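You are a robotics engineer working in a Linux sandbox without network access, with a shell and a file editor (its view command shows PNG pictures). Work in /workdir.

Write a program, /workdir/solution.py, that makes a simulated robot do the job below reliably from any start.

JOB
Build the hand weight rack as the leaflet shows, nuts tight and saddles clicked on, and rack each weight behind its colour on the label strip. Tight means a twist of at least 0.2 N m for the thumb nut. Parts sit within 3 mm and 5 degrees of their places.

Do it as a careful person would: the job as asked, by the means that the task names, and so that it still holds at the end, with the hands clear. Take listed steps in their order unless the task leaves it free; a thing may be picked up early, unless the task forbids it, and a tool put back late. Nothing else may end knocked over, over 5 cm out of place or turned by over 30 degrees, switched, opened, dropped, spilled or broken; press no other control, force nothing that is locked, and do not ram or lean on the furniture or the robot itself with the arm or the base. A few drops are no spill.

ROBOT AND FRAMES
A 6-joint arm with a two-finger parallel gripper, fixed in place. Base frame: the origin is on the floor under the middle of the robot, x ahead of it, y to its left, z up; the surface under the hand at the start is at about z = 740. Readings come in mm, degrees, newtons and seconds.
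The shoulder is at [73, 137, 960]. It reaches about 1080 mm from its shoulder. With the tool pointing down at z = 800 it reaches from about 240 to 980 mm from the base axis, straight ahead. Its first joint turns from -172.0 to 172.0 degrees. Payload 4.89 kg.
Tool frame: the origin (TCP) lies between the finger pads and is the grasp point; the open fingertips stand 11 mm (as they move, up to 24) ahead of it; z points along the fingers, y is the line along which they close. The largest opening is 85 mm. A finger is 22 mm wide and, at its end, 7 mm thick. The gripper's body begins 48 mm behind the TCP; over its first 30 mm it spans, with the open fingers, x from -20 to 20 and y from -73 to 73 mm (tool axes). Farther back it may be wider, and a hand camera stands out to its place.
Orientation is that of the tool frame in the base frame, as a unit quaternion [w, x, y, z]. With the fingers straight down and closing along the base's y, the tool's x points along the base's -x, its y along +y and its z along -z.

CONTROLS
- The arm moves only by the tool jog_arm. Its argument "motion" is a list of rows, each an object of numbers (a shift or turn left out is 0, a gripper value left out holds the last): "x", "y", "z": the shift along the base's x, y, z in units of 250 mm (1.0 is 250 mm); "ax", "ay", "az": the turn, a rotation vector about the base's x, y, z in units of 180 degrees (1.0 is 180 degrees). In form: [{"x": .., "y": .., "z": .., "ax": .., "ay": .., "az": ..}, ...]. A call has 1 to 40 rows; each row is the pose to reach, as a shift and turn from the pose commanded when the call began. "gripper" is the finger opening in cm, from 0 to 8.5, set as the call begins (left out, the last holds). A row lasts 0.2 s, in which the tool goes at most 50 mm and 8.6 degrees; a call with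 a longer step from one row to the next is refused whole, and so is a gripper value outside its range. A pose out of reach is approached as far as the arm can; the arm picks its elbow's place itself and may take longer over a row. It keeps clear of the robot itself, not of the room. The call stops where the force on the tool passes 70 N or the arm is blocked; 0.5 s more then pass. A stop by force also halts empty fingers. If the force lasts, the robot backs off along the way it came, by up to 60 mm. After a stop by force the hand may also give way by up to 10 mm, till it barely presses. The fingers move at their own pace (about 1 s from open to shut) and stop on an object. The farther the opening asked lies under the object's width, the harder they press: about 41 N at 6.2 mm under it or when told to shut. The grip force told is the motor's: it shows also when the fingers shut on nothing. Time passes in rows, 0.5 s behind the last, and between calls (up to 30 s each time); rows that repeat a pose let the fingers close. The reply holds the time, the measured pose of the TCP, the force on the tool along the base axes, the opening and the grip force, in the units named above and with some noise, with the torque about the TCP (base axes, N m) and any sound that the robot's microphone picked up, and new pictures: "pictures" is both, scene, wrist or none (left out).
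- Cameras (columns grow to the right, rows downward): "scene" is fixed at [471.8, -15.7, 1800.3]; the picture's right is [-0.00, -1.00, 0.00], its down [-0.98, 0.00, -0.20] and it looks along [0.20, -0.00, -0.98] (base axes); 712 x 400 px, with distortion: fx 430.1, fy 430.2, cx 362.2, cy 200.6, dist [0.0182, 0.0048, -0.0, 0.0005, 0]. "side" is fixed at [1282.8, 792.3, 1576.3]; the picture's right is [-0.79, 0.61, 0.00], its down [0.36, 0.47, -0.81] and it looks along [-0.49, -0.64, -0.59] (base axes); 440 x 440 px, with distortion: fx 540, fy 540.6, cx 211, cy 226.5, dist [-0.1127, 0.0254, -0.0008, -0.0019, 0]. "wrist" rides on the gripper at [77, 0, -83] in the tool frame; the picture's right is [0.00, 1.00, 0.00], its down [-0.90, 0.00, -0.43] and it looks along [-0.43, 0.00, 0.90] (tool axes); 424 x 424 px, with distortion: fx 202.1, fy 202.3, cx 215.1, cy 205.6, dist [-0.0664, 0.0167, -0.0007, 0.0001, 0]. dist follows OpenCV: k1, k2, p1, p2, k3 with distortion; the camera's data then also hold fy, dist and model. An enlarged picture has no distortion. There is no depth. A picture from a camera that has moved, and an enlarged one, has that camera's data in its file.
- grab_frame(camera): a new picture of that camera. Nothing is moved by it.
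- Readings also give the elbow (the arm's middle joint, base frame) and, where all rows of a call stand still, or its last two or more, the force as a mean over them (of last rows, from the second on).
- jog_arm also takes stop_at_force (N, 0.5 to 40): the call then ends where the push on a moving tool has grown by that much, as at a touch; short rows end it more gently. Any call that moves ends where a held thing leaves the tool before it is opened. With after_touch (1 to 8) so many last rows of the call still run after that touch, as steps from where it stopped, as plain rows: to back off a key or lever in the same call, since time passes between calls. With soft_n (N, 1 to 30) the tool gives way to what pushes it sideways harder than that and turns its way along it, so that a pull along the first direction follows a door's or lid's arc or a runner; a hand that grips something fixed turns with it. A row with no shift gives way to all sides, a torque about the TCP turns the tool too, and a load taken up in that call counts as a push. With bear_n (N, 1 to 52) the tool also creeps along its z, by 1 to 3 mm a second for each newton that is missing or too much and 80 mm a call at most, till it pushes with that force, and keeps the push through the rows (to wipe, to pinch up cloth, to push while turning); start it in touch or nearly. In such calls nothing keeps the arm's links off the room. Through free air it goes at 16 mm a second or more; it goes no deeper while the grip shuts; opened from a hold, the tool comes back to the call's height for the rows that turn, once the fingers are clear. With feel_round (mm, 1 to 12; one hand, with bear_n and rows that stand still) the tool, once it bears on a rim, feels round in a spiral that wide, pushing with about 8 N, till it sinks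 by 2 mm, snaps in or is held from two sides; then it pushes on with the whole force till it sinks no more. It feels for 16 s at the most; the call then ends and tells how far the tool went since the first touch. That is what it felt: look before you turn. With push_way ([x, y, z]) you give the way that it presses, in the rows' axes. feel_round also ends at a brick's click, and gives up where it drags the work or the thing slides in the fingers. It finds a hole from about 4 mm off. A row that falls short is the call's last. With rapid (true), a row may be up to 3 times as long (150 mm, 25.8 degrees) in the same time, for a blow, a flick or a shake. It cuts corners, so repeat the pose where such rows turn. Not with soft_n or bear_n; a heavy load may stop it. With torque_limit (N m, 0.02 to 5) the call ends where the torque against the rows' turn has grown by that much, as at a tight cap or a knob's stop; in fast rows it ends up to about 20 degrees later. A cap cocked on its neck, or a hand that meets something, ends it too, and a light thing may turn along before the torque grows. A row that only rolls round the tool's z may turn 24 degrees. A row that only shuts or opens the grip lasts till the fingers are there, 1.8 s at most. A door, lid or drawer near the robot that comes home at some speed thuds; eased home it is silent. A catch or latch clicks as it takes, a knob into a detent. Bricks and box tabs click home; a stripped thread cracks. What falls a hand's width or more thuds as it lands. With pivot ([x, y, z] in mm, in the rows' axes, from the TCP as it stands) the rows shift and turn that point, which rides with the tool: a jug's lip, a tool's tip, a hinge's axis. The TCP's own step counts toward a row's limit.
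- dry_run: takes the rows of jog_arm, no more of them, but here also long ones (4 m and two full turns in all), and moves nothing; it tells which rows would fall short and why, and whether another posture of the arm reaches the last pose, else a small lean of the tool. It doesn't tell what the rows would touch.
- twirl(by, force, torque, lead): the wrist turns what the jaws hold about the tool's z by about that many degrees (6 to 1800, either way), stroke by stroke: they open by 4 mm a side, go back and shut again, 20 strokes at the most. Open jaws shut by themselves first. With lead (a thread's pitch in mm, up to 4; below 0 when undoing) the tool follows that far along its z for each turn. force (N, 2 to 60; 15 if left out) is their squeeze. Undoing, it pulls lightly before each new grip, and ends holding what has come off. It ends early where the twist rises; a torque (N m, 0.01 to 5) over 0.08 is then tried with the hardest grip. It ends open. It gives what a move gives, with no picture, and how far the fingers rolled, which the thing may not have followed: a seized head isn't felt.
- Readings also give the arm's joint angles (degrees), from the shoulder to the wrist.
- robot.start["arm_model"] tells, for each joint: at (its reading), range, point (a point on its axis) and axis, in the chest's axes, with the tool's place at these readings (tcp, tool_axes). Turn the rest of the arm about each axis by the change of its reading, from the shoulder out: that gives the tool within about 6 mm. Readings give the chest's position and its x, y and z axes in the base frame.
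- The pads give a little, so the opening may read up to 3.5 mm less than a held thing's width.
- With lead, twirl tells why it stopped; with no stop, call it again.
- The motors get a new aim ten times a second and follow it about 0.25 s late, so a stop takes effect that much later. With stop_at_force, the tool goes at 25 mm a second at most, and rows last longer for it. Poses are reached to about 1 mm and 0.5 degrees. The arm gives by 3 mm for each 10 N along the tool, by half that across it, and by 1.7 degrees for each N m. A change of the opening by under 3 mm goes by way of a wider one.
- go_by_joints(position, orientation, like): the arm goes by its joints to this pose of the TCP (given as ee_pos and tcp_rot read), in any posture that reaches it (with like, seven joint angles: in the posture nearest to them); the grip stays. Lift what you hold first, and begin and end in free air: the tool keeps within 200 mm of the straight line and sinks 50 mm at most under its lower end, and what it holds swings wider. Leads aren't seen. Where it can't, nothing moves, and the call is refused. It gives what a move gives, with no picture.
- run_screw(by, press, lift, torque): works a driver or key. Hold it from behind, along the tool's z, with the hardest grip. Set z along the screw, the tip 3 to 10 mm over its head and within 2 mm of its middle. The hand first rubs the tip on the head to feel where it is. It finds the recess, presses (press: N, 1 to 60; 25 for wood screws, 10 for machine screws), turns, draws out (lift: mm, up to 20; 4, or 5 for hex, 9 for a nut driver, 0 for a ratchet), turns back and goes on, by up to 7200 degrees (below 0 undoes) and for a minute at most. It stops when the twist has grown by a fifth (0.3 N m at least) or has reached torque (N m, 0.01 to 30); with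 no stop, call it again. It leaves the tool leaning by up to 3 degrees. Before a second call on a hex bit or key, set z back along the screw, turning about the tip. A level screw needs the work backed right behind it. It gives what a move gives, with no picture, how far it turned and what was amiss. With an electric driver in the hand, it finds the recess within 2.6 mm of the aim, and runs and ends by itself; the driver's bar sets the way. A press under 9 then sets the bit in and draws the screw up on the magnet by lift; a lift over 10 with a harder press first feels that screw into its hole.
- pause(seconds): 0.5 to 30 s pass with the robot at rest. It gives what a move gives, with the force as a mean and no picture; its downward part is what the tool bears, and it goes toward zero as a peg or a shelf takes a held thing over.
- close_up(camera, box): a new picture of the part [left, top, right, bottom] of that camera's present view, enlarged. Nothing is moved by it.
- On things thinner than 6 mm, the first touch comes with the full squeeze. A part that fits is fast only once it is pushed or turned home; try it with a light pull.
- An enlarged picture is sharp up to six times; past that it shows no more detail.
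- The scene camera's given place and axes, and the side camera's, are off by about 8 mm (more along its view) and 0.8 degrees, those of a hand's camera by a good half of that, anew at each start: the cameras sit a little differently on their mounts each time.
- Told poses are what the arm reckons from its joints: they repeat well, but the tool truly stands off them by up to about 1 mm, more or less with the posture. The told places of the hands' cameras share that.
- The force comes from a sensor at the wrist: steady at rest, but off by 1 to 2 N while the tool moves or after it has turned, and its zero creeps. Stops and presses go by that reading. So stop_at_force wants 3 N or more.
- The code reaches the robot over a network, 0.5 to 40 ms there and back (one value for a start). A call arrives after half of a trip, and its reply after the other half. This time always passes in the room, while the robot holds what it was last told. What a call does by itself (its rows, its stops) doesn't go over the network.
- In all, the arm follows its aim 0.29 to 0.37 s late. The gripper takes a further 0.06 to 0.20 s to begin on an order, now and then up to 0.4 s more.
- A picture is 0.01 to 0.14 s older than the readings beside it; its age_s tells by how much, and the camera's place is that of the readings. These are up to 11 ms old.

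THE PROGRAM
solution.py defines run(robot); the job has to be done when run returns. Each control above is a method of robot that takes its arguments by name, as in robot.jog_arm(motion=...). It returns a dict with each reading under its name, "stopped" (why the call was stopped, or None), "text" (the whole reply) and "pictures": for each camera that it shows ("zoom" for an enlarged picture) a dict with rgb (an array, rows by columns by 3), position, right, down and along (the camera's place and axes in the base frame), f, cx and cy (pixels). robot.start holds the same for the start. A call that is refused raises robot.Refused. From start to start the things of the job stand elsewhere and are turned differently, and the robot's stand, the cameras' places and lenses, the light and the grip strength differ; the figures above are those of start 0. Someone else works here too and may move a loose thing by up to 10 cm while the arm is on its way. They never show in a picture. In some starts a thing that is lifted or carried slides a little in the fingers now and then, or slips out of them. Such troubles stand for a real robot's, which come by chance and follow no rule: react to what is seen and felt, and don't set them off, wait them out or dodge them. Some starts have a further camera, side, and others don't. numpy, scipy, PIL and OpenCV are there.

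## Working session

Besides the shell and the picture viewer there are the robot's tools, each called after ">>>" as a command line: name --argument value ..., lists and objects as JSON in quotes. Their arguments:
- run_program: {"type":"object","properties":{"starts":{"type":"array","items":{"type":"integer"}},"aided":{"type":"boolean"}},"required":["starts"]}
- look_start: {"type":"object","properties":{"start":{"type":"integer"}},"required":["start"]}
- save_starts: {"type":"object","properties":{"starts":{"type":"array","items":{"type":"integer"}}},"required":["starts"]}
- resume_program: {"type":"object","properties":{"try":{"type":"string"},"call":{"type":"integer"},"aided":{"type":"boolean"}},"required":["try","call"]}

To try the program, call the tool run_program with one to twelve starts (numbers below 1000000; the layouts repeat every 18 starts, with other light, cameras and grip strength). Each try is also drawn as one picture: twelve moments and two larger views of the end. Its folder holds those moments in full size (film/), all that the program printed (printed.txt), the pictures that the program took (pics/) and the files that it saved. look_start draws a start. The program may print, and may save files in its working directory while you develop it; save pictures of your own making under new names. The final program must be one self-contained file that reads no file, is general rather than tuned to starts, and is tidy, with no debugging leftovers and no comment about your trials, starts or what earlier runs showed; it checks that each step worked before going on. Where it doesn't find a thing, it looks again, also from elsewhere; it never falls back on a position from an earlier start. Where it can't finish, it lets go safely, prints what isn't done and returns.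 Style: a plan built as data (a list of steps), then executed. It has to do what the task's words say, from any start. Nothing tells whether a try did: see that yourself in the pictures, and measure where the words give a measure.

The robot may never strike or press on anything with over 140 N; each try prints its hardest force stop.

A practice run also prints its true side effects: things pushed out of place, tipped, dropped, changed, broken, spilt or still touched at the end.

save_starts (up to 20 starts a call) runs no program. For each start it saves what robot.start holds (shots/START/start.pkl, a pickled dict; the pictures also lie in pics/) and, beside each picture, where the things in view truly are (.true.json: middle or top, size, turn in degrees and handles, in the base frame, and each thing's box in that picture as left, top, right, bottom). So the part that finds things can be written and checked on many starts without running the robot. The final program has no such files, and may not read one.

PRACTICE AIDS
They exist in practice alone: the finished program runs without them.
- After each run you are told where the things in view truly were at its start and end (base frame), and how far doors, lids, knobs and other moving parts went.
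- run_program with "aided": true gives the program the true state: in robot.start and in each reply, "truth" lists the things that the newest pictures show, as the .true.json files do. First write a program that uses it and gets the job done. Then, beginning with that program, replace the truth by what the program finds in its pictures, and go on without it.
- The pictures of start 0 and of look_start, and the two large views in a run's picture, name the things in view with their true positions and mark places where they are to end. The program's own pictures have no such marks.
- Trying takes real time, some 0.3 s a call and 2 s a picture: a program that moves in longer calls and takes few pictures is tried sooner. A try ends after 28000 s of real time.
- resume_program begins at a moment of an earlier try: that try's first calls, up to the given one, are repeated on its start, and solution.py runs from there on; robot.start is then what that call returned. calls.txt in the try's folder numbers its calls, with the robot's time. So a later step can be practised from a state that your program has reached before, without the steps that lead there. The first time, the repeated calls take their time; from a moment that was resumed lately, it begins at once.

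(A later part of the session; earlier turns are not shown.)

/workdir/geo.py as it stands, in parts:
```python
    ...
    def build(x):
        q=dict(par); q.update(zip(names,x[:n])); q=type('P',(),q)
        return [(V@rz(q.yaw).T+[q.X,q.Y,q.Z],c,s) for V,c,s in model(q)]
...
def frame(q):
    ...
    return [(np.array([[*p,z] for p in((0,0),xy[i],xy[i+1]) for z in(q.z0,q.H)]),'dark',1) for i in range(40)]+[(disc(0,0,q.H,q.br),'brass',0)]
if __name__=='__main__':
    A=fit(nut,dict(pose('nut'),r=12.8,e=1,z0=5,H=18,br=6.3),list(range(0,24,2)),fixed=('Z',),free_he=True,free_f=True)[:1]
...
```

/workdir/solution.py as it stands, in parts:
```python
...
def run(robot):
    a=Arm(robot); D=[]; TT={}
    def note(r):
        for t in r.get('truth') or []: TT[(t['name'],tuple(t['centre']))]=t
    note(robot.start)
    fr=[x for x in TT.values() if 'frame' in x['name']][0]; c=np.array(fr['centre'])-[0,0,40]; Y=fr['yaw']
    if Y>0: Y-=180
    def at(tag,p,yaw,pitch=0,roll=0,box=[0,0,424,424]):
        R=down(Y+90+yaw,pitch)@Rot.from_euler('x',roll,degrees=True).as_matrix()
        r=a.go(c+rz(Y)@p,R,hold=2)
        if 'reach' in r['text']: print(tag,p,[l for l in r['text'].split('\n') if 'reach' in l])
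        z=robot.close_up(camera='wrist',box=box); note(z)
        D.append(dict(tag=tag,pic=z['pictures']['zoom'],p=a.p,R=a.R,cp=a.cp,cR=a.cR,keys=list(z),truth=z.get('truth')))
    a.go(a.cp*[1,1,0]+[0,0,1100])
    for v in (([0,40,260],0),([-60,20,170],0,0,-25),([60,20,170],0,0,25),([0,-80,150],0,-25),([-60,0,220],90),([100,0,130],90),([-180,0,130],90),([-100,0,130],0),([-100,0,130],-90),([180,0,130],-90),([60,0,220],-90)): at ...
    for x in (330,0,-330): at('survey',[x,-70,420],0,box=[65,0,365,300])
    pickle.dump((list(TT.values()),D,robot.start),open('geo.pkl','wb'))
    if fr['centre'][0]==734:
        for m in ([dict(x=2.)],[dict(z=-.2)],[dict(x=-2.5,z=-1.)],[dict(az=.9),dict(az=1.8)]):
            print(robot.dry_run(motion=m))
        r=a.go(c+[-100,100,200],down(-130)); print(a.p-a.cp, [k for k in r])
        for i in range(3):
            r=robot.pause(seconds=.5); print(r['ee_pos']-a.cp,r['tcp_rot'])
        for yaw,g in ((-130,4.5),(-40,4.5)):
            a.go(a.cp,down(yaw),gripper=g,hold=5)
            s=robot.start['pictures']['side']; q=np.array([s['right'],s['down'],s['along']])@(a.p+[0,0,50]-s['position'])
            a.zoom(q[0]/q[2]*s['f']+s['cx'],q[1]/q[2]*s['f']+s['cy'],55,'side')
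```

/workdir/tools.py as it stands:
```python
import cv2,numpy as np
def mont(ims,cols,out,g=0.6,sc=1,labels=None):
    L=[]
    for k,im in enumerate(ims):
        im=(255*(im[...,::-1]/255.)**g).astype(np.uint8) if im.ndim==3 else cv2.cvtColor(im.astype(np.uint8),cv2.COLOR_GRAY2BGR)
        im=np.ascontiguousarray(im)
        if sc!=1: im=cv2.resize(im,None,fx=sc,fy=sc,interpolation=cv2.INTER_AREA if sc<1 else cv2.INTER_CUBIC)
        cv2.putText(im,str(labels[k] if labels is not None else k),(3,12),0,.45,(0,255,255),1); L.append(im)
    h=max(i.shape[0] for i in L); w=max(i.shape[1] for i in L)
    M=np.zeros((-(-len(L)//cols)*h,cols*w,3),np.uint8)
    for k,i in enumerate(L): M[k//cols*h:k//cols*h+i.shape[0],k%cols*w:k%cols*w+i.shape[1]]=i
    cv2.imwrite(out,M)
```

View /workdir/v/a.png

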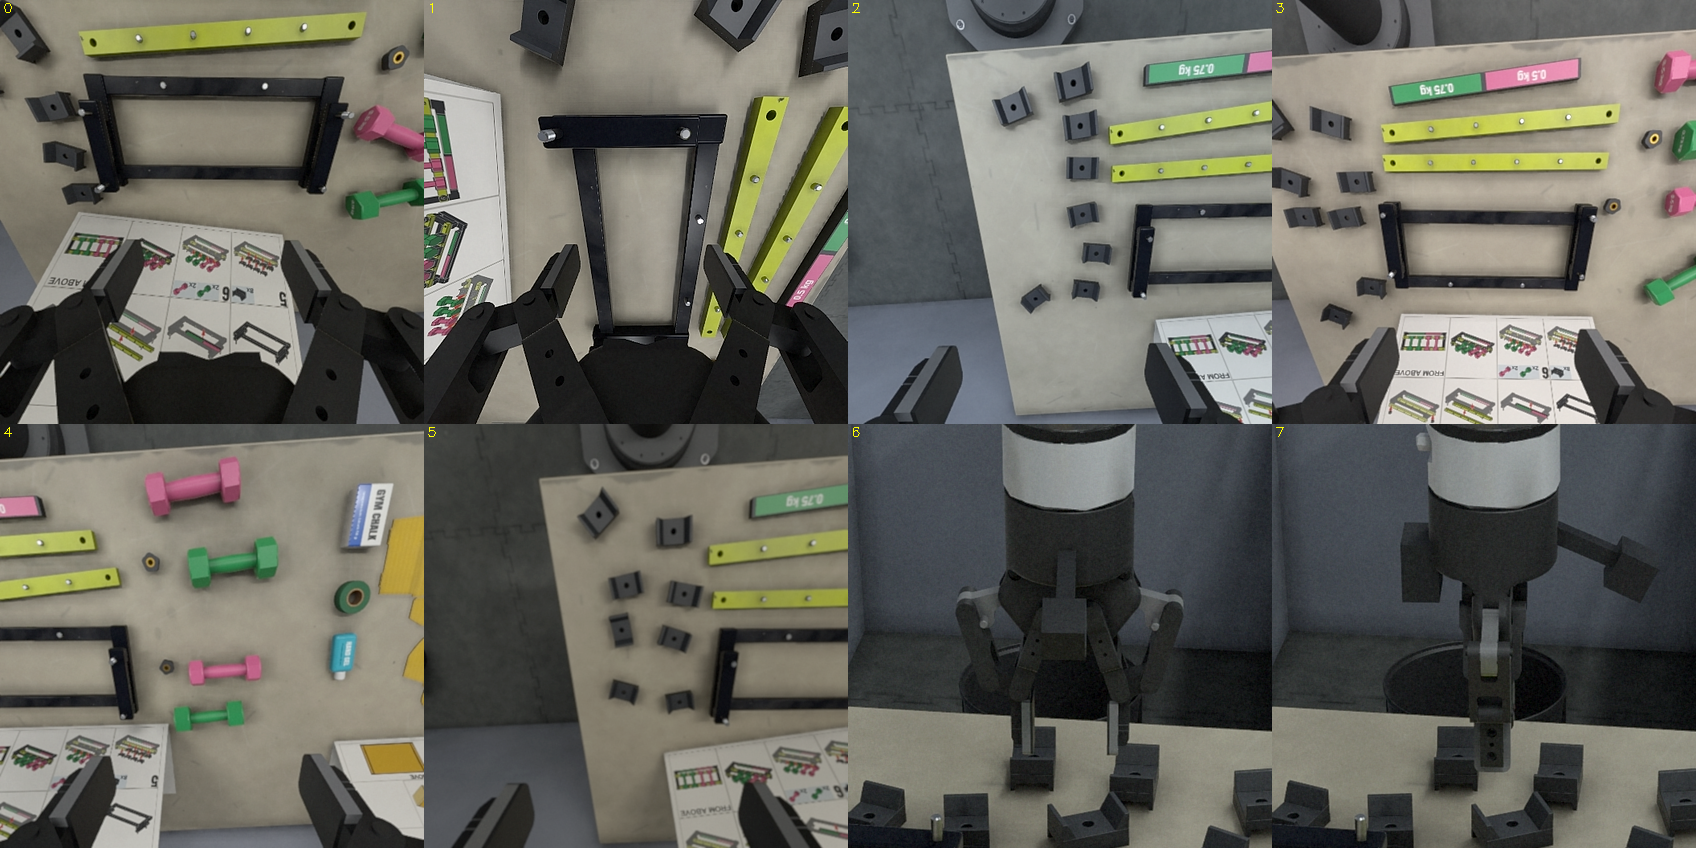

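```bash
cd /workdir; mkdir -p src
cat > src/a_geometry.py <<'E'
"""Builds the hand weight rack and racks the weights.

Every part is found by laying a model of its outline over pictures of the wrist
camera, which is first calibrated on the rack's frame. The job itself is the list
that make_plan() returns; run() works it off step by step. Units are mm, degrees
and newtons, and poses are 4 x 4 matrices in the base frame unless said otherwise.
"""
from dataclasses import dataclass, field
from itertools import product

import cv2
import numpy as np
from scipy.ndimage import gaussian_filter1d
from scipy.spatial.transform import Rotation


class Trouble(Exception):
    """Something did not go as planned."""


# ------------------------------------------------------------------ poses and boxes

def pose(x=0.0, y=0.0, z=0.0, yaw=0.0, pitch=0.0, roll=0.0):
    result = np.eye(4)
    result[:3, :3] = Rotation.from_euler("ZYX", [yaw, pitch, roll], degrees=True).as_matrix()
    result[:3, 3] = x, y, z
    return result


def twist(change):
    """The pose for three shifts and a rotation vector in radians."""
    result = np.eye(4)
    result[:3, :3] = Rotation.from_rotvec(change[3:]).as_matrix()
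    result[:3, 3] = change[:3]
    return result


inverse = np.linalg.inv


def apply(where, points):
    return np.asarray(points, float) @ where[:3, :3].T + where[:3, 3]


def shifted(where, x=0.0, y=0.0, z=0.0):
    result = where.copy()
    result[:3, 3] += x, y, z
    return result


def at_height(where, z):
    return shifted(where, z=z - where[2, 3])


def yaw_of(where):
    return np.degrees(np.arctan2(where[1, 0] - where[0, 1], where[0, 0] + where[1, 1]))


def tilt_of(where):
    return np.degrees(np.arccos(np.clip(where[2, 2], -1, 1)))


def wrap(angle, period=360.0):
    return (angle + period / 2) % period - period / 2


def distance(a, b):
    return np.linalg.norm(a[:3, 3] - b[:3, 3])


def level_distance(a, b):
    return np.linalg.norm(a[:2, 3] - b[:2, 3])


def turn_between(a, b):
    """The rotation vector, in base axes, that turns a into b."""
    return Rotation.from_matrix(b[:3, :3] @ a[:3, :3].T).as_rotvec(degrees=True)


def angle_between(a, b):
    return np.linalg.norm(turn_between(a, b))


def box_distance(points, where, boxes):
    """The signed distance of each point from the nearest of some boxes."""
    over = np.abs(apply(inverse(where), points)[:, None] - boxes.mean(1)) - np.ptp(boxes, axis=1) / 2
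    return (np.linalg.norm(np.maximum(over, 0), axis=2) + np.minimum(over.max(2), 0)).min(1)


def ray_entry(origin, points, where, boxes):
    """Where the rays to the points first enter a box: 0 is the origin, 1 the point."""
    back = inverse(where)
    start = apply(back, origin)
    rays = apply(back, points) - start + 1e-9
    entry = np.full(len(points), np.inf)
    for low, high in boxes:
        a, b = (low - start) / rays, (high - start) / rays
        enters, leaves = np.minimum(a, b).max(1), np.maximum(a, b).min(1)
        entry = np.where((enters < leaves) & (enters > 0), np.minimum(entry, enters), entry)
    return entry


E
cat > src/b_shapes.py <<'E'
# ------------------------------------------------------------------ the parts
# A part's origin lies in the middle of its underside, with x along its length.

SIDE_X = 172.0                  # the frame's studs and pins, and the rails' holes
RAIL_Y = (-35.0, 69.0)          # front rail and back rail
STRIP_Y = -71.0
PEG_X = (-108.0, -36.0, 36.0, 108.0)
BAR_TOP = 17.5                  # carries the label strip
BEAM_TOP = 50.0                 # carries the rails
STUD_TOP = 80.0
RAIL_HEIGHT = 15.0
SKIRT = 7.0                     # how far a saddle reaches down the sides of its rail
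SADDLE_FLOOR = 15.0
THREAD_PITCH = 1.25


@dataclass
class Piece:
    """A convex solid, or else a mark that lies on an upper face."""
    points: np.ndarray
    colour: str
    solid: bool = True


@dataclass(eq=False)
class Shape:
    name: str
    pieces: list
    symmetry: float             # the turn about z after which it looks the same
    clues: tuple                # the colours that it is searched by

    def __post_init__(self):
        solids = [piece for piece in self.pieces if piece.solid]
        self.colour = solids[0].colour
        self.points = np.vstack([piece.points for piece in solids])
        self.boxes = np.array([[piece.points.min(0), piece.points.max(0)] for piece in solids])
        self.size = np.ptp(self.points, axis=0)
        self.middle = np.array([0, 0, self.size[2] / 2])


@dataclass(eq=False)
class Thing:
    shape: Shape
    pose: np.ndarray
    match: float = 0.0          # the share of its outline that the last picture confirmed

    @property
    def middle(self):
        return apply(self.pose, self.shape.middle)


def block(xs, ys, zs):
    return np.array(list(product(xs, ys, zs)), float)


def rounded_block(xs, ys, zs, radius):
    ways = np.array([way for way in product((0, 1), repeat=3) if any(way)], float)
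    ways /= np.linalg.norm(ways, axis=1, keepdims=True)
    signs = block((-1, 1), (-1, 1), (-1, 1))
    return np.vstack([corner + sign * radius * (ways - 1) for corner, sign in zip(block(xs, ys, zs), signs)])


def bar(half_length, ys, zs, colour):
    """A long block in four lengths, so that some of it may lie behind the camera."""
    cuts = np.linspace(-half_length, half_length, 5)
    return [Piece(block(xs, ys, zs), colour) for xs in zip(cuts, cuts[1:])]


def ring(x, y, z, radius, corners=24):
    angles = np.arange(corners) * 2 * np.pi / corners
    return np.c_[x + radius * np.cos(angles), y + radius * np.sin(angles), np.full(corners, z)]


def pin(x, y, bottom, top):
    return np.vstack([ring(x, y, bottom, 4), ring(x, y, top - 1.5, 4), ring(x, y, top, 2.6)])


def frame_shape():
    pieces = bar(160, (-82.8, -59.2), (2, 17.3), "dark") + bar(160, (47.2, 70.8), (2, 17.3), "dark")
    for side in (-1, 1):
        x = side * SIDE_X
        solids = [rounded_block((x - 14, x + 14), (-85, 85), (3, 22), 2.5),
                  rounded_block((x - 12.5, x + 12.5), (-51, 85), (35, BEAM_TOP), 2.5)]
        solids += [block((x - 12, x + 12), (y - 12, y + 12), (0, 3)) for y in (-71, 71)]
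        solids += [block((x - 11, x + 11), (y - 12, y + 12), (22, 35)) for y in RAIL_Y]
        pins = [pin(x, y, BEAM_TOP, top) for y, top in zip(RAIL_Y[::side], (68, STUD_TOP))]
        pins.append(pin(side * 72, STRIP_Y, BAR_TOP, 28))
        pieces += [Piece(points, "dark") for points in solids] + [Piece(points, "chrome") for points in pins]
    return Shape("frame", pieces, 360, ("dark",))


def strip_shape():
    labels = [Piece(block(xs, (-11, 11), (14,)), colour, False)
              for xs, colour in (((-141, -3.6), "pink"), ((3.6, 141), "green"))]
    return Shape("label strip", bar(145, (-12, 12), (0, 14), "dark") + labels, 360, ("pink", "green"))


def rail_shape():
    pieces = bar(188, (-12.5, 12.5), (0, RAIL_HEIGHT), "yellow")
    pieces += [Piece(ring(x, 0, RAIL_HEIGHT, 4.75), "hole", False) for x in (-SIDE_X, SIDE_X)]
    pieces += [Piece(pin(x, 0, 21, 22.6), "grey", False) for x in PEG_X]
    return Shape("rail", pieces, 180, ("yellow",))


def nut_shape():
    radius = 13 + np.cos(5 * np.arange(40) * 2 * np.pi / 40)
    pieces = [Piece(np.vstack([ring(0, 0, z, radius, 40) for z in (4.6, 18)]), "dark"),
              Piece(np.vstack([ring(0, 0, z, 8) for z in (0, 4.6)]), "chrome"),
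              Piece(ring(0, 0, 18, 6.45), "brass", False)]
    return Shape("thumb nut", pieces, 72, ("dark",))


def saddle_shape():
    across = (-16.5, 16.5)
    pieces = [Piece(block((-26, 26), across, (SKIRT, SADDLE_FLOOR)), "dark"),
              Piece(ring(0, 0, SADDLE_FLOOR, 4.6), "hole", False),
              Piece(block((-15, 15), across, (SADDLE_FLOOR,)), "any", False)]
    for side in (-1, 1):
        wing_top = block((side * 22.5, side * 25.9), across, (27.9,))
        wing_foot = block((side * 15, side * 26), across, (SADDLE_FLOOR,))
        pieces += [Piece(block((-26, 26), (side * 13.2, side * 16.5), (0, SKIRT)), "dark"),
                   Piece(np.vstack([wing_foot, wing_top]), "dark"), Piece(wing_top, "any", False)]
    return Shape("saddle", pieces, 180, ("dark",))


def weight_shape(colour, half_length, half_handle, radius):
    def turned(corners, *sections):
        points = np.vstack([ring(0, 0, x, r, corners) for x, r in sections])
        return Piece(points[:, [2, 0, 1]] + [0, 0, radius * np.sqrt(0.75)], colour)

    pieces = [turned(24, (-half_handle, 10), (0, 11.5), (half_handle, 10))]
    for side in (-1, 1):
        pieces.append(turned(6, (side * half_handle, radius - 2.2), (side * (half_handle + 2.2), radius),
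                             (side * (half_length - 2.2), radius), (side * half_length, radius - 2.2)))
    return Shape(colour + " weight", pieces, 180, (colour,))


FRAME, STRIP, RAIL, NUT, SADDLE = frame_shape(), strip_shape(), rail_shape(), nut_shape(), saddle_shape()
PINK, GREEN = weight_shape("pink", 64.6, 39.3, 24.2), weight_shape("green", 67.1, 36.9, 27.6)


# ------------------------------------------------------------------ the hand
# The hand's pose is the tool's, turned half round its y axis: z points from the
# fingertips to the wrist, and x the way that the camera leans.

TOOL_TO_HAND = pose(pitch=180)
CAMERA_MOUNT = pose(-77.0, 0, 83.3, pitch=-25.47) @ pose(yaw=90, roll=180)


def fingertip(gap):
    """How far the fingertips stand ahead of the TCP at this opening."""
    return np.sqrt(57.15 ** 2 - (gap / 2 - 5.5) ** 2) - 32.7


def hand_boxes(gap):
    """Boxes round the fingers, the gripper's body and, last, the camera."""
    tip, half = -fingertip(gap), gap / 2
    finger = np.array([[(-11, half, tip), (11, half + 7.5, tip + 38)],
                       [(-14, half + 7, tip + 30), (14, half + 32, tip + 50)],
                       [(-19, half, tip + 38), (19, half + 16, tip + 60)],
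                       [(-14, half + 7, tip + 48), (14, min(half + 46, 73), 78)]])
    mirrored = np.sort(finger * [1, -1, 1], axis=1)
    body = [[(-20, -45, 48), (20, 45, 78)], [(-38, -66, 78), (38, 66, 100)], [(-40, -40, 100), (40, 40, 190)],
            [(30, -20, 66), (54, 20, 120)], [(-100, -15, 76), (-62, 15, 120)]]
    return np.vstack([finger, mirrored, body])


E
cat > src/c_vision.py <<'E'
# ------------------------------------------------------------------ seeing

def tint(rgb, colour):
    """How strongly pixels show a colour, on a scale where a clear case is about 1."""
    red, green, blue = np.log(np.moveaxis(rgb, -1, 0) + 12)
    if colour in ("dark", "hole"):
        return -(red + green + blue) / (2.0 if colour == "dark" else 1.0)
    if colour in ("yellow", "grey"):
        return np.minimum(green - blue, 1.0) * (1.3 if colour == "yellow" else -1.3)
    if colour == "brass":
        return 1.3 * red - blue
    return 1.7 * (red - green) if colour == "pink" else 1.7 * (green - np.maximum(red, blue - 0.1))


class View:
    """An undistorted picture together with its camera."""

    def __init__(self, picture, correction=np.eye(4), gap=None):
        self.rgb = picture["rgb"].astype(np.float32)
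        self.size = np.array(self.rgb.shape[1::-1])
        self.focal, self.centre = picture["f"], np.array([picture["cx"], picture["cy"]])
        self.told = pose(*picture["position"])
        axes = np.column_stack([picture["right"], picture["down"], picture["along"]])
        self.told[:3, :3] = Rotation.from_matrix(axes).as_matrix()
        self.pose = self.told @ correction
        self.gap = gap
        self.hand = None if gap is None else self.told @ inverse(CAMERA_MOUNT)

    def project(self, points):
        local = (points - self.pose[:3, 3]) @ self.pose[:3, :3]
        return local[:, :2] / np.maximum(local[:, 2:], 1) * self.focal + self.centre, local[:, 2]

    def rays(self, pixels):
        return np.c_[(pixels - self.centre) / self.focal, np.ones(len(pixels))] @ self.pose[:3, :3].T

    def cast(self, rays, z):
        """Where rays from the camera meet the level plane at z."""
        return self.pose[:3, 3] + rays * ((z - self.pose[2, 3]) / rays[:, 2:])

    def shows(self, points, things=(), border=2):
        """Which points lie in the picture with neither the hand nor one of the things before them."""
        pixels, depth = self.project(points)
        seen = (depth > 10) & (pixels >= border).all(1) & (pixels <= self.size - 1 - border).all(1)
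        screens = [(thing.pose, thing.shape.boxes) for thing in things]
        if self.hand is not None:
            screens.append((self.hand, hand_boxes(self.gap)[:-1] + [[-1], [1]]))
        for where, boxes in screens:
            seen[seen] = ray_entry(self.pose[:3, 3], points[seen], where, boxes) > 0.995
        return seen

    def mask(self, colour, depth):
        """Per pixel, from 1 where it has the colour to -1 where it has not."""
        rgb = cv2.GaussianBlur(self.rgb, (0, 0), 0.8)
        if colour != "dark":
            return np.clip((tint(rgb, colour) - 0.62) / 0.15, -1, 1)
        light = rgb.max(2)
        width = int(90 * self.focal / depth) | 1
        ground = cv2.morphologyEx(cv2.blur(light, (5, 5)), cv2.MORPH_CLOSE, np.ones((width, width), np.uint8))
        dark = np.clip((0.63 - (light + 3) / (ground + 3)) / 0.1, -1, 1)
        return np.where(tint(rgb, "green") > 0.62, np.float32(-1), dark)


@dataclass
class Outline:
    """Samples along the edges of a model, as one view shows them."""
    points: np.ndarray          # in the part's own axes
    pixels: np.ndarray
    normals: np.ndarray         # outward, in the picture
    colours: np.ndarray

    def only(self, keep):
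        return Outline(self.points[keep], self.pixels[keep], self.normals[keep], self.colours[keep])


def outline_of(view, shape, where, others=()):
    """The edges that a part at this pose would show among the other things."""
    covered = np.zeros(view.size[::-1], np.uint8)
    columns = [(np.zeros((0, 3)), np.zeros((0, 2)), np.zeros((0, 2)), np.zeros(0, str), np.zeros(0, bool))]
    eye = apply(inverse(where), view.pose[:3, 3])
    for piece in shape.pieces:
        pixels, depth = view.project(apply(where, piece.points))
        sight = eye - piece.points.mean(0)
        if depth.min() < 10 or not (piece.solid or sight[2] > 0.4 * np.linalg.norm(sight)):
            continue
        first = cv2.convexHull(pixels.astype(np.float32), returnPoints=False)[:, 0]
        second = np.roll(first, -1)
        if piece.solid:
            cv2.fillConvexPoly(covered, np.round(pixels[first]).astype(np.int32), 1)
        if piece.colour == "chrome":
            continue
        sides = pixels[second] - pixels[first]
        lengths = np.linalg.norm(sides, axis=1) + 1e-9
        ends = np.cumsum(lengths)
        along = np.arange(1.0, ends[-1], 4.0 if ends[-1] > 200 else 2.0)
        k = np.searchsorted(ends, along)
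        share = (1 - (ends[k] - along) / lengths[k])[:, None]
        near, far = share * depth[first[k], None], (1 - share) * depth[second[k], None]
        columns.append(((piece.points[second[k]] * near + piece.points[first[k]] * far) / (near + far),
                        pixels[first[k]] + share * sides[k], sides[k, ::-1] * [1, -1] / lengths[k, None],
                        np.full(len(k), piece.colour), np.full(len(k), piece.solid)))
    points, pixels, normals, colours, solid = (np.concatenate(column) for column in zip(*columns))
    beside = np.clip(np.round(pixels + 2.5 * normals), 0, view.size - 1).astype(int)
    world = apply(where, points)
    keep = ~(solid & (covered[beside[:, 1], beside[:, 0]] > 0))
    keep[keep] = view.shows(world[keep], others, border=4)
    for other in others:
        if other.shape.colour == shape.colour:
            rim = keep & solid
            keep[rim] = np.isinf(ray_entry(view.pose[:3, 3], world[rim], other.pose, other.shape.boxes))
    return Outline(points, pixels, normals, colours).only(keep)


def edge_offsets(view, outline, reach):
    """How many pixels outward of each sample its edge lies in the picture; nan where there is none."""
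    step = 0.5
    offsets = np.arange(-np.ceil(reach) - 4, np.ceil(reach) + 4.1, step)
    grid = outline.pixels[:, None] + offsets[None, :, None] * outline.normals[:, None]
    sideways = (outline.normals[:, ::-1] * [1, -1])[:, None]
    profile = sum(cv2.remap(view.rgb, (grid + k * sideways).astype(np.float32), None, cv2.INTER_LINEAR,
                            borderMode=cv2.BORDER_REPLICATE) for k in (-1.2, 0, 1.2)) / 3
    strength = np.linalg.norm(gaussian_filter1d(profile, 1 / step, axis=1, order=1), axis=2) / step
    for colour in np.unique(outline.colours):
        rows = outline.colours == colour
        if colour != "any":
            fall = -gaussian_filter1d(tint(profile[rows], colour), 1.5 / step, axis=1, order=1) / step
            strength[rows] *= np.clip(fall / 0.03, 0, 1)
    middle = strength[:, 1:-1]
    peak = (middle >= strength[:, :-2]) & (middle > strength[:, 2:]) & (middle > 2.0)
    nearness = np.exp(-(offsets[1:-1] / reach) ** 2) * (np.abs(offsets[1:-1]) <= reach)
    merit = peak * np.sqrt(middle) * nearness
    rows, best = np.arange(len(merit)), merit.argmax(1)
    a, b, c = (strength[rows, best + k] for k in range(3))
    found = offsets[best + 1] + step * (c - a) / (2 * np.maximum(2 * b - a - c, 1e-6))
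    return np.where(merit[rows, best] > 0, found, np.nan)


def matched_edges(view, shape, where, others, reach):
    """The outline with its pixels moved onto the picture's edges, and the offsets of all its samples."""
    outline = outline_of(view, shape, where, others)
    if not len(outline.points):
        return outline, np.zeros(0)
    offsets = edge_offsets(view, outline, reach)
    outline.pixels = outline.pixels + offsets[:, None] * outline.normals
    return outline.only(np.isfinite(offsets)), offsets


def edge_equations(view, camera, where, edges, scale):
    """Robustly weighted misfits of the edges, and their slopes by the part's and the camera's twist."""
    relative = inverse(camera) @ where
    local = apply(relative, edges.points)
    flat = local[:, :2] / local[:, 2:]
    misfit = ((flat * view.focal + view.centre - edges.pixels) * edges.normals).sum(1)
    slope = np.c_[edges.normals, -(flat * edges.normals).sum(1)] * view.focal / local[:, 2:]
    own = slope @ relative[:3, :3]
    weight = 1 / (scale * (1 + (misfit / (2 * scale)) ** 2))
    return (misfit * weight, np.c_[own, np.cross(edges.points, own)] * weight[:, None],
            -np.c_[slope, np.cross(local, slope)] * weight[:, None])


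def spread(x, y, z, roll, pitch, yaw):
    """How far a pose may be off, in the part's own axes."""
    return np.r_[x, y, z, np.radians([roll, pitch, yaw])]


LEVEL = spread(10, 10, 0.01, 0.003, 0.003, 10)
FREE = spread(10, 10, 10, 10, 10, 10)


def fit(view, shape, guess, freedom=LEVEL, reach=5.0, others=()):
    """The part near the guess whose outline lies best on the edges, looked for within reach mm."""
    depth = np.linalg.norm(apply(guess, shape.middle) - view.pose[:3, 3])
    where = guess.copy()
    for window in np.geomspace(max(reach * view.focal / depth, 3), 2.5, 5):
        edges, _ = matched_edges(view, shape, where, others, window)
        if len(edges.points) < 12:
            return Thing(shape, guess)
        for scale in (window / 2, window / 3, window / 5):
            misfit, slopes, _ = edge_equations(view, view.pose, where, edges, scale)
            change = inverse(guess) @ where
            strayed = np.r_[change[:3, 3], Rotation.from_matrix(change[:3, :3]).as_rotvec()]
            normal = slopes.T @ slopes + np.diag(freedom ** -2)
            where = where @ twist(-np.linalg.solve(normal, slopes.T @ misfit + strayed / freedom ** 2))
    return Thing(shape, where, agreement(view, shape, where, others))


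def agreement(view, shape, where, others=(), colour=None):
    """The share of a part's outline, or of its edges of one colour, that the picture confirms."""
    outline = outline_of(view, shape, where, others)
    if colour:
        outline = outline.only(outline.colours == colour)
    if len(outline.points) < 8:
        return 0.0
    depth = np.linalg.norm(apply(where, shape.middle) - view.pose[:3, 3])
    tolerance = max(1.0, 0.4 * view.focal / depth)
    return float(np.mean(np.abs(edge_offsets(view, outline, 3 * tolerance)) < tolerance))


def calibrate(views, frame_pose, correction):
    """The wrist camera's error of mounting and the frame's pose that explain all the views."""
    count = len(views)
    slips = np.zeros((count, 3))        # the arm's own small error at each view
    stiffness = np.r_[spread(50, 50, 50, 0.001, 0.001, 10), spread(9, 9, 9, 1, 1, 1), np.full(3 * count, 0.05)] ** -2
    for window in (12, 9, 6, 4, 3, 2.5, 2.5):
        matches = []
        for view, slip in zip(views, slips):
            view.pose = view.told @ correction @ pose(*slip)
            matches.append(matched_edges(view, FRAME, frame_pose, (), window)[0])
        for scale in (window / 2, window / 3, window / 5):
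            normal, pull = np.diag(stiffness), stiffness * np.r_[np.zeros(12), slips.ravel()]
            for k, (view, edges) in enumerate(zip(views, matches)):
                camera = view.told @ correction @ pose(*slips[k])
                misfit, by_frame, by_camera = edge_equations(view, camera, frame_pose, edges, scale)
                slopes = np.c_[by_frame, by_camera, np.zeros((len(misfit), 3 * count))]
                slopes[:, 12 + 3 * k:15 + 3 * k] = by_camera[:, :3]
                normal += slopes.T @ slopes
                pull += slopes.T @ misfit
            change = -np.linalg.solve(normal, pull)
            frame_pose, correction = frame_pose @ twist(change[:6]), correction @ twist(change[6:12])
            slips += change[12:].reshape(-1, 3)
    for view in views:
        view.pose = view.told @ correction
    return correction, frame_pose


def stencil(view, shape, colour, where, level, cell, half):
    """Weights that are positive on a part's silhouette, as cast on a level plane, and negative round it."""
    pieces = [piece for piece in shape.pieces if piece.colour == colour]
    inside = np.zeros((2 * half + 1, 2 * half + 1), np.uint8)
    centre = apply(where, shape.middle)[:2]
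    for piece in pieces:
        spots = (view.cast(apply(where, piece.points) - view.pose[:3, 3], level)[:, :2] - centre) / cell + half
        cv2.fillConvexPoly(inside, cv2.convexHull(np.round(spots * 16).astype(np.int32)), 1, shift=4)
    band = cv2.dilate(inside, np.ones((5, 5), np.uint8)) - inside
    core = cv2.erode(inside, cv2.getStructuringElement(cv2.MORPH_CROSS, (3, 3)))
    return (core / max(core.sum(), 1) - band / max(band.sum(), 1)).astype(np.float32) / 2


def search(view, shape, centre, radius, table, lying=np.eye(4), least=0.6):
    """Rough poses, best first, at which such a part may be lying on the table round the centre."""
    length = shape.size[0]
    cell = np.clip(length / 40, 1.5, 4.0)
    level = table + apply(lying, shape.middle)[2]
    half, tile = int((0.6 * length + 35) / cell), int(max(150, length) / cell)
    count = int(np.ceil(2 * radius / cell))
    axis = (np.arange(count + 2 * half) - half) * cell - radius
    xs, ys = np.meshgrid(centre[0] + axis, centre[1] + axis)
    ground = np.c_[xs.ravel(), ys.ravel(), np.full(xs.size, level)]
    pixels = view.project(ground)[0].reshape(*xs.shape, 2).astype(np.float32)
    seen = view.shows(ground).reshape(xs.shape)
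    maps = {colour: cv2.remap(view.mask(colour, view.pose[2, 3] - table), pixels, None, cv2.INTER_LINEAR) * seen
            for colour in shape.clues}
    period = shape.symmetry if abs(lying[2, 2]) > 0.99 else 360
    turns = [pose(yaw=yaw) @ lying for yaw in np.arange(0, period, min(15, 1000 / length))]
    score, which = np.zeros((count, count)), np.zeros((count, count), int)
    for row, column in product(range(0, count, tile), repeat=2):
        window = np.s_[row:row + tile + 2 * half, column:column + tile + 2 * half]
        if min((layer[window] > 0).sum() for layer in maps.values()) * cell ** 2 < 4 * length:
            continue
        x, y = xs[window].mean(), ys[window].mean()
        scores = np.array([np.mean([cv2.matchTemplate(
            layer[window], stencil(view, shape, colour, shifted(turn, x, y, table), level, cell, half), cv2.TM_CCORR)
            for colour, layer in maps.items()], axis=0) for turn in turns])
        score[row:row + tile, column:column + tile] = scores.max(0)
        which[row:row + tile, column:column + tile] = scores.argmax(0)
    xs, ys = xs[half:-half, half:-half], ys[half:-half, half:-half]
    found = []
    while score.max() > least and len(found) < 16:
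        best = np.unravel_index(score.argmax(), score.shape)
        found.append(shifted(turns[which[best]], xs[best], ys[best], table))
        local = apply(inverse(found[-1]), np.dstack([xs, ys, np.full(xs.shape, level)])) - shape.middle
        score[(np.abs(local) < 0.8 * shape.size).all(2)] = 0
    return found


E
cat > t_cal.py <<'E'
import pickle,time,sys
for f in 'a_geometry b_shapes c_vision'.split(): exec(open(f'src/{f}.py').read())
from tools import mont
np.set_printoptions(precision=2,suppress=True,linewidth=170)
def draw(view,things,others=()):
    im=view.rgb.astype(np.uint8).copy()
    for t in things:
        o=outline_of(view,t.shape,t.pose,others)
        if not len(o.points): continue
        e=edge_offsets(view,o,3)
        for p,k in zip(o.pixels,e): im[int(round(p[1])),int(round(p[0]))]=(0,255,255) if abs(k)<1 else (255,0,0)
    return im
if __name__=='__main__':
  ims=[]
  for s in (0,19,38,57,76,95,114,133):
    T,D,S=pickle.load(open(f'runs/005_start{s}/geo.pkl','rb'))
    V=[View(d['pic'],gap=85) for d in D if d['tag']=='cal']
    fr=[t for t in T if 'frame' in t['name']][0]
    t0=time.time()
    c=search(V[0],FRAME,np.array(fr['centre'])+20,100,740)
    F=[fit(V[0],FRAME,c[0]@pose(yaw=y),reach=12) for y in (0,180)]
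    t1=time.time()
    C,fp=calibrate(V,F[0].pose,np.eye(4)); t2=time.time()
    print(s,len(c),[round(f.match,2) for f in F],C[:3,3],turn_between(np.eye(4),C),fp[:3,3]-fr['centre']+[0,0,40],round(yaw_of(fp)-fr['yaw'],2),np.array([agreement(v,FRAME,fp) for v in V]),'%.1f %.1f'%(t1-t0,t2-t1))
    E=np.array([np.r_[(inverse(fp)@f)[:2,3],yaw_of(inverse(fp)@f)] for f in [fit(v,FRAME,fp).pose for v in V]]); print('   single-view max err',np.abs(E).max(0))
    for d in D[-3:]:
        v=View(d['pic'],C,85); cen=v.cast(v.rays(np.array([[212,230.]])),740)[0]; out=[];t0=time.time(); L=[]
        for sh in (STRIP,RAIL,NUT,SADDLE,PINK,GREEN):
            for p in search(v,sh,cen,380,fp[2,3]):
                t=fit(v,sh,p,others=[Thing(FRAME,fp)]); L.append(t)
                e=min([np.linalg.norm(np.array(x['centre'][:2])-t.pose[:2,3]) for x in T if sh.name.split()[-1] in x['name'].split()[-1]])
                out.append('%s %.2f/%.0f'%(sh.name[:2],t.match,e)+('b%.1f'%agreement(v,NUT,t.pose,colour='brass') if sh is NUT else ''))
        print('     %.1fs'%(time.time()-t0),', '.join(out))
        if s in(38,76): ims.append(draw(v,L))
  mont(ims,3,'v/a.png',.8)
E
python3 t_cal.py
```

```text
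0 1 [0.87, 0.43] [1.5  0.76 1.24] [-0.4   0.11 -0.27] [-1.93 -0.28  0.89] -0.41 [0.92 0.76 0.71 0.66 0.77 0.65 0.67 0.69 0.63 0.76 0.72] 0.4 0.5
   single-view max err [0.67 0.33 0.12]
     3.6s sa 0.75/2, sa 0.77/69, sa 0.68/2, sa 0.82/81, sa 0.85/2, sa 0.80/3, sa 0.90/2, sa 0.77/2
     7.2s la 0.69/2, ra 0.98/1, ra 0.93/2, th 0.58/502b0.0, th 1.00/2b1.0, th 0.55/536b0.4, sa 0.95/1, sa 0.73/69, sa 0.79/1, sa 0.73/1, sa 0.76/2, sa 0.54/78, pi 0.91/2, gr 0.94/2
     6.9s ra 0.70/56, ra 0.94/2, th 1.00/2b1.0, sa 0.19/201, sa 0.44/406, pi 0.93/1, pi 0.82/1, gr 0.86/2, gr 0.85/1
19 1 [0.71, 0.39] [ -2.91  -3.85 -11.66] [ 0.07  0.4  -0.07] [-0.81 -0.34  0.84] 0.46 [0.95 0.88 0.91 0.66 0.86 0.6  0.72 0.71 0.59 0.8  0.83] 0.4 0.7
   single-view max err [0.42 0.49 0.08]
     3.3s ra 0.95/1, sa 0.80/1, sa 0.85/0, sa 0.77/89, sa 0.70/1, sa 0.83/0, sa 0.84/1, sa 0.79/1, sa 0.79/91, sa 0.27/230
     5.7s la 0.69/0, ra 0.92/1, ra 0.99/1, th 0.53/206b0.2, th 0.95/1b0.8, th 0.61/529b0.4, sa 0.78/0, sa 0.81/1, sa 0.79/1, sa 0.68/91, sa 0.95/1, sa 0.83/89, pi 0.98/1, gr 0.95/1
     5.6s ra 0.98/1, th 0.93/1b0.8, th 0.90/1b0.8, th 0.36/326b0.5, pi 0.87/0, pi 0.74/1, gr 1.00/1, gr 0.91/1
38 1 [0.78, 0.69] [ 3.54 -1.73 -5.16] [-0.11  0.2   0.72] [1.05 1.13 1.29] 0.38 [0.89 0.68 0.73 0.68 0.74 0.63 0.75 0.67 0.66 0.73 0.72] 0.4 0.7
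   single-view max err [0.57 0.4  0.11]
     3.6s ra 0.93/2, sa 0.71/2, sa 0.76/80, sa 0.73/2, sa 0.75/2, sa 0.75/102, sa 0.75/2, sa 0.81/2
     5.2s la 0.63/2, ra 0.96/2, ra 0.93/1, th 1.00/2b1.0, sa 0.73/2, sa 0.70/80, sa 0.69/3, sa 0.69/3, pi 0.75/2, gr 0.98/2
     5.6s ra 0.95/2, ra 0.69/1, th 0.54/477b0.1, th 0.52/444b0.4, sa 0.21/451, pi 0.93/2, pi 0.79/2, gr 0.96/2, gr 0.97/2
57 1 [0.45, 0.33] [ -0.52   4.68 -10.42] [-0.06 -0.23 -0.32] [-0.43  0.06  0.75] -0.26 [0.92 0.8  0.82 0.63 0.74 0.61 0.75 0.62 0.7  0.65 0.76] 0.4 0.7
   single-view max err [0.3  0.49 0.1 ]
     3.8s th 0.29/700b0.0, sa 0.73/113, sa 0.74/59, sa 0.76/1, sa 0.80/1, sa 0.88/0, sa 0.74/1, sa 0.77/1, sa 0.73/1
     7.5s la 0.72/0, ra 0.95/1, ra 0.94/1, th 0.52/210b0.2, th 0.67/398b0.0, sa 0.71/1, sa 0.72/1, sa 0.81/0, sa 0.57/3, sa 0.73/0, sa 0.73/59, sa 0.78/113
     7.8s ra 0.69/52, ra 0.58/62, th 0.86/1b0.7, th 0.65/413b0.0, pi 0.91/1, pi 0.78/1, gr 0.97/1, gr 0.84/1
76 1 [0.55, 0.48] [ 1.48  3.63 -5.17] [-0.35  0.59  0.32] [-0.64 -0.63  0.4 ] 0.24 [0.78 0.63 0.69 0.68 0.68 0.6  0.73 0.62 0.65 0.65 0.68] 0.5 0.8
   single-view max err [0.3  0.44 0.09]
     5.4s sa 0.72/107, sa 0.80/1, sa 0.84/1, sa 0.73/83, sa 0.75/1, sa 0.77/1, sa 0.70/2, sa 0.50/4
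     7.0s la 0.58/0, ra 0.97/0, ra 0.91/1, th 0.84/1b0.5, sa 0.73/106, sa 0.69/0, sa 0.70/0, pi 0.80/1, gr 0.99/1
     5.9s th 0.86/0b0.5, th 0.29/188b0.0, th 0.33/348b0.5, pi 0.74/1, pi 0.88/1, gr 0.96/1, gr 0.94/1
95 1 [0.64, 0.56] [ 1.1  -4.89  7.5 ] [-0.26 -0.1   0.3 ] [ 1.03 -0.67  0.61] 0.21 [0.69 0.65 0.62 0.75 0.58 0.64 0.66 0.54 0.66 0.66 0.67] 0.5 0.9
   single-view max err [0.44 0.41 0.19]
     2.8s sa 0.61/1, sa 0.67/0, sa 0.90/71, sa 0.74/2, sa 0.82/1, sa 0.80/109, sa 0.70/1, sa 0.80/1
     5.8s la 0.55/1, ra 0.89/1, ra 0.98/2, th 0.55/229b0.0, th 0.93/2b0.8, th 0.64/429b0.4, th 0.48/539b0.4, sa 0.74/2, sa 0.71/109, sa 0.73/1, sa 0.68/1, sa 0.59/1
     5.3s th 1.00/2b1.0, pi 0.93/1, pi 0.73/1, gr 0.92/2, gr 0.90/1
114 1 [0.68, 0.3] [ 1.1   2.52 -0.11] [0.01 0.43 0.27] [-0.23 -0.49  0.99] 0.17 [0.65 0.63 0.57 0.52 0.58 0.63 0.65 0.57 0.61 0.63 0.59] 0.3 0.5
   single-view max err [0.62 0.74 0.14]
     2.6s sa 0.82/0, sa 0.76/67, sa 0.71/1, sa 0.64/1, sa 0.77/69, sa 0.75/1, sa 0.72/1, sa 0.84/0
     5.0s la 0.54/1, ra 0.98/0, ra 0.91/1, th 0.93/1b0.8, sa 0.67/1, sa 0.73/67, sa 0.73/1, sa 0.66/0, sa 0.67/1, pi 0.80/0
     5.1s pi 0.88/0, pi 0.90/1, gr 0.97/1, gr 0.91/0
133 1 [0.85, 0.71] [-0.82 -1.59 -1.37] [-0.48 -0.01  0.25] [1.03 0.17 0.89] 0.4 [0.84 0.62 0.65 0.69 0.64 0.64 0.69 0.65 0.63 0.7  0.62] 0.3 0.5
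   single-view max err [0.5  0.49 0.11]
     3.0s sa 0.73/0, sa 0.78/1, sa 0.79/129, sa 0.82/1, sa 0.74/89, sa 0.75/1, sa 0.41/4, sa 0.73/1
     5.1s la 0.55/1, ra 0.98/0, ra 0.92/1, th 0.95/1b0.8, sa 0.80/1, sa 0.69/1, sa 0.73/2, sa 0.68/130, sa 0.75/90
     5.5s ra 0.96/1, ra 0.93/1, th 1.00/1b1.0, th 0.61/364b0.5, pi 0.84/2, pi 0.96/2, gr 0.88/1, gr 0.90/2
```

```bash
cd /workdir; cat > t2.py <<'E'
from t_cal import *
ims=[]
for s,ks in ((114,(0,3,7)),(0,(3,5,8))):
    T,D,S=pickle.load(open(f'runs/005_start{s}/geo.pkl','rb'))
    V=[View(d['pic'],gap=85) for d in D if d['tag']=='cal']
    fr=[t for t in T if 'frame' in t['name']][0]
    C,fp=calibrate(V,pose(*fr['centre'][:2],740,fr['yaw']),np.eye(4))
    for k in ks:
        v=V[k]; im=cv2.resize(v.rgb.astype(np.uint8),None,fx=1.4,fy=1.4,interpolation=cv2.INTER_CUBIC)
        o=outline_of(v,FRAME,fp); e=edge_offsets(v,o,3)
        for p,n,x in zip(o.pixels,o.normals,e):
            q=np.round((p+.5+4*n)*1.4-.5).astype(int); cv2.circle(im,tuple(q),1,(0,255,255) if abs(x)<1 else (255,0,0) if x>0 else (0,0,255) if x<0 else (255,255,0),-1)
        ims.append(im[:430])
mont(ims,3,'v/a.png',.6)
E
python3 t2.py
```

```text
(no output)
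```

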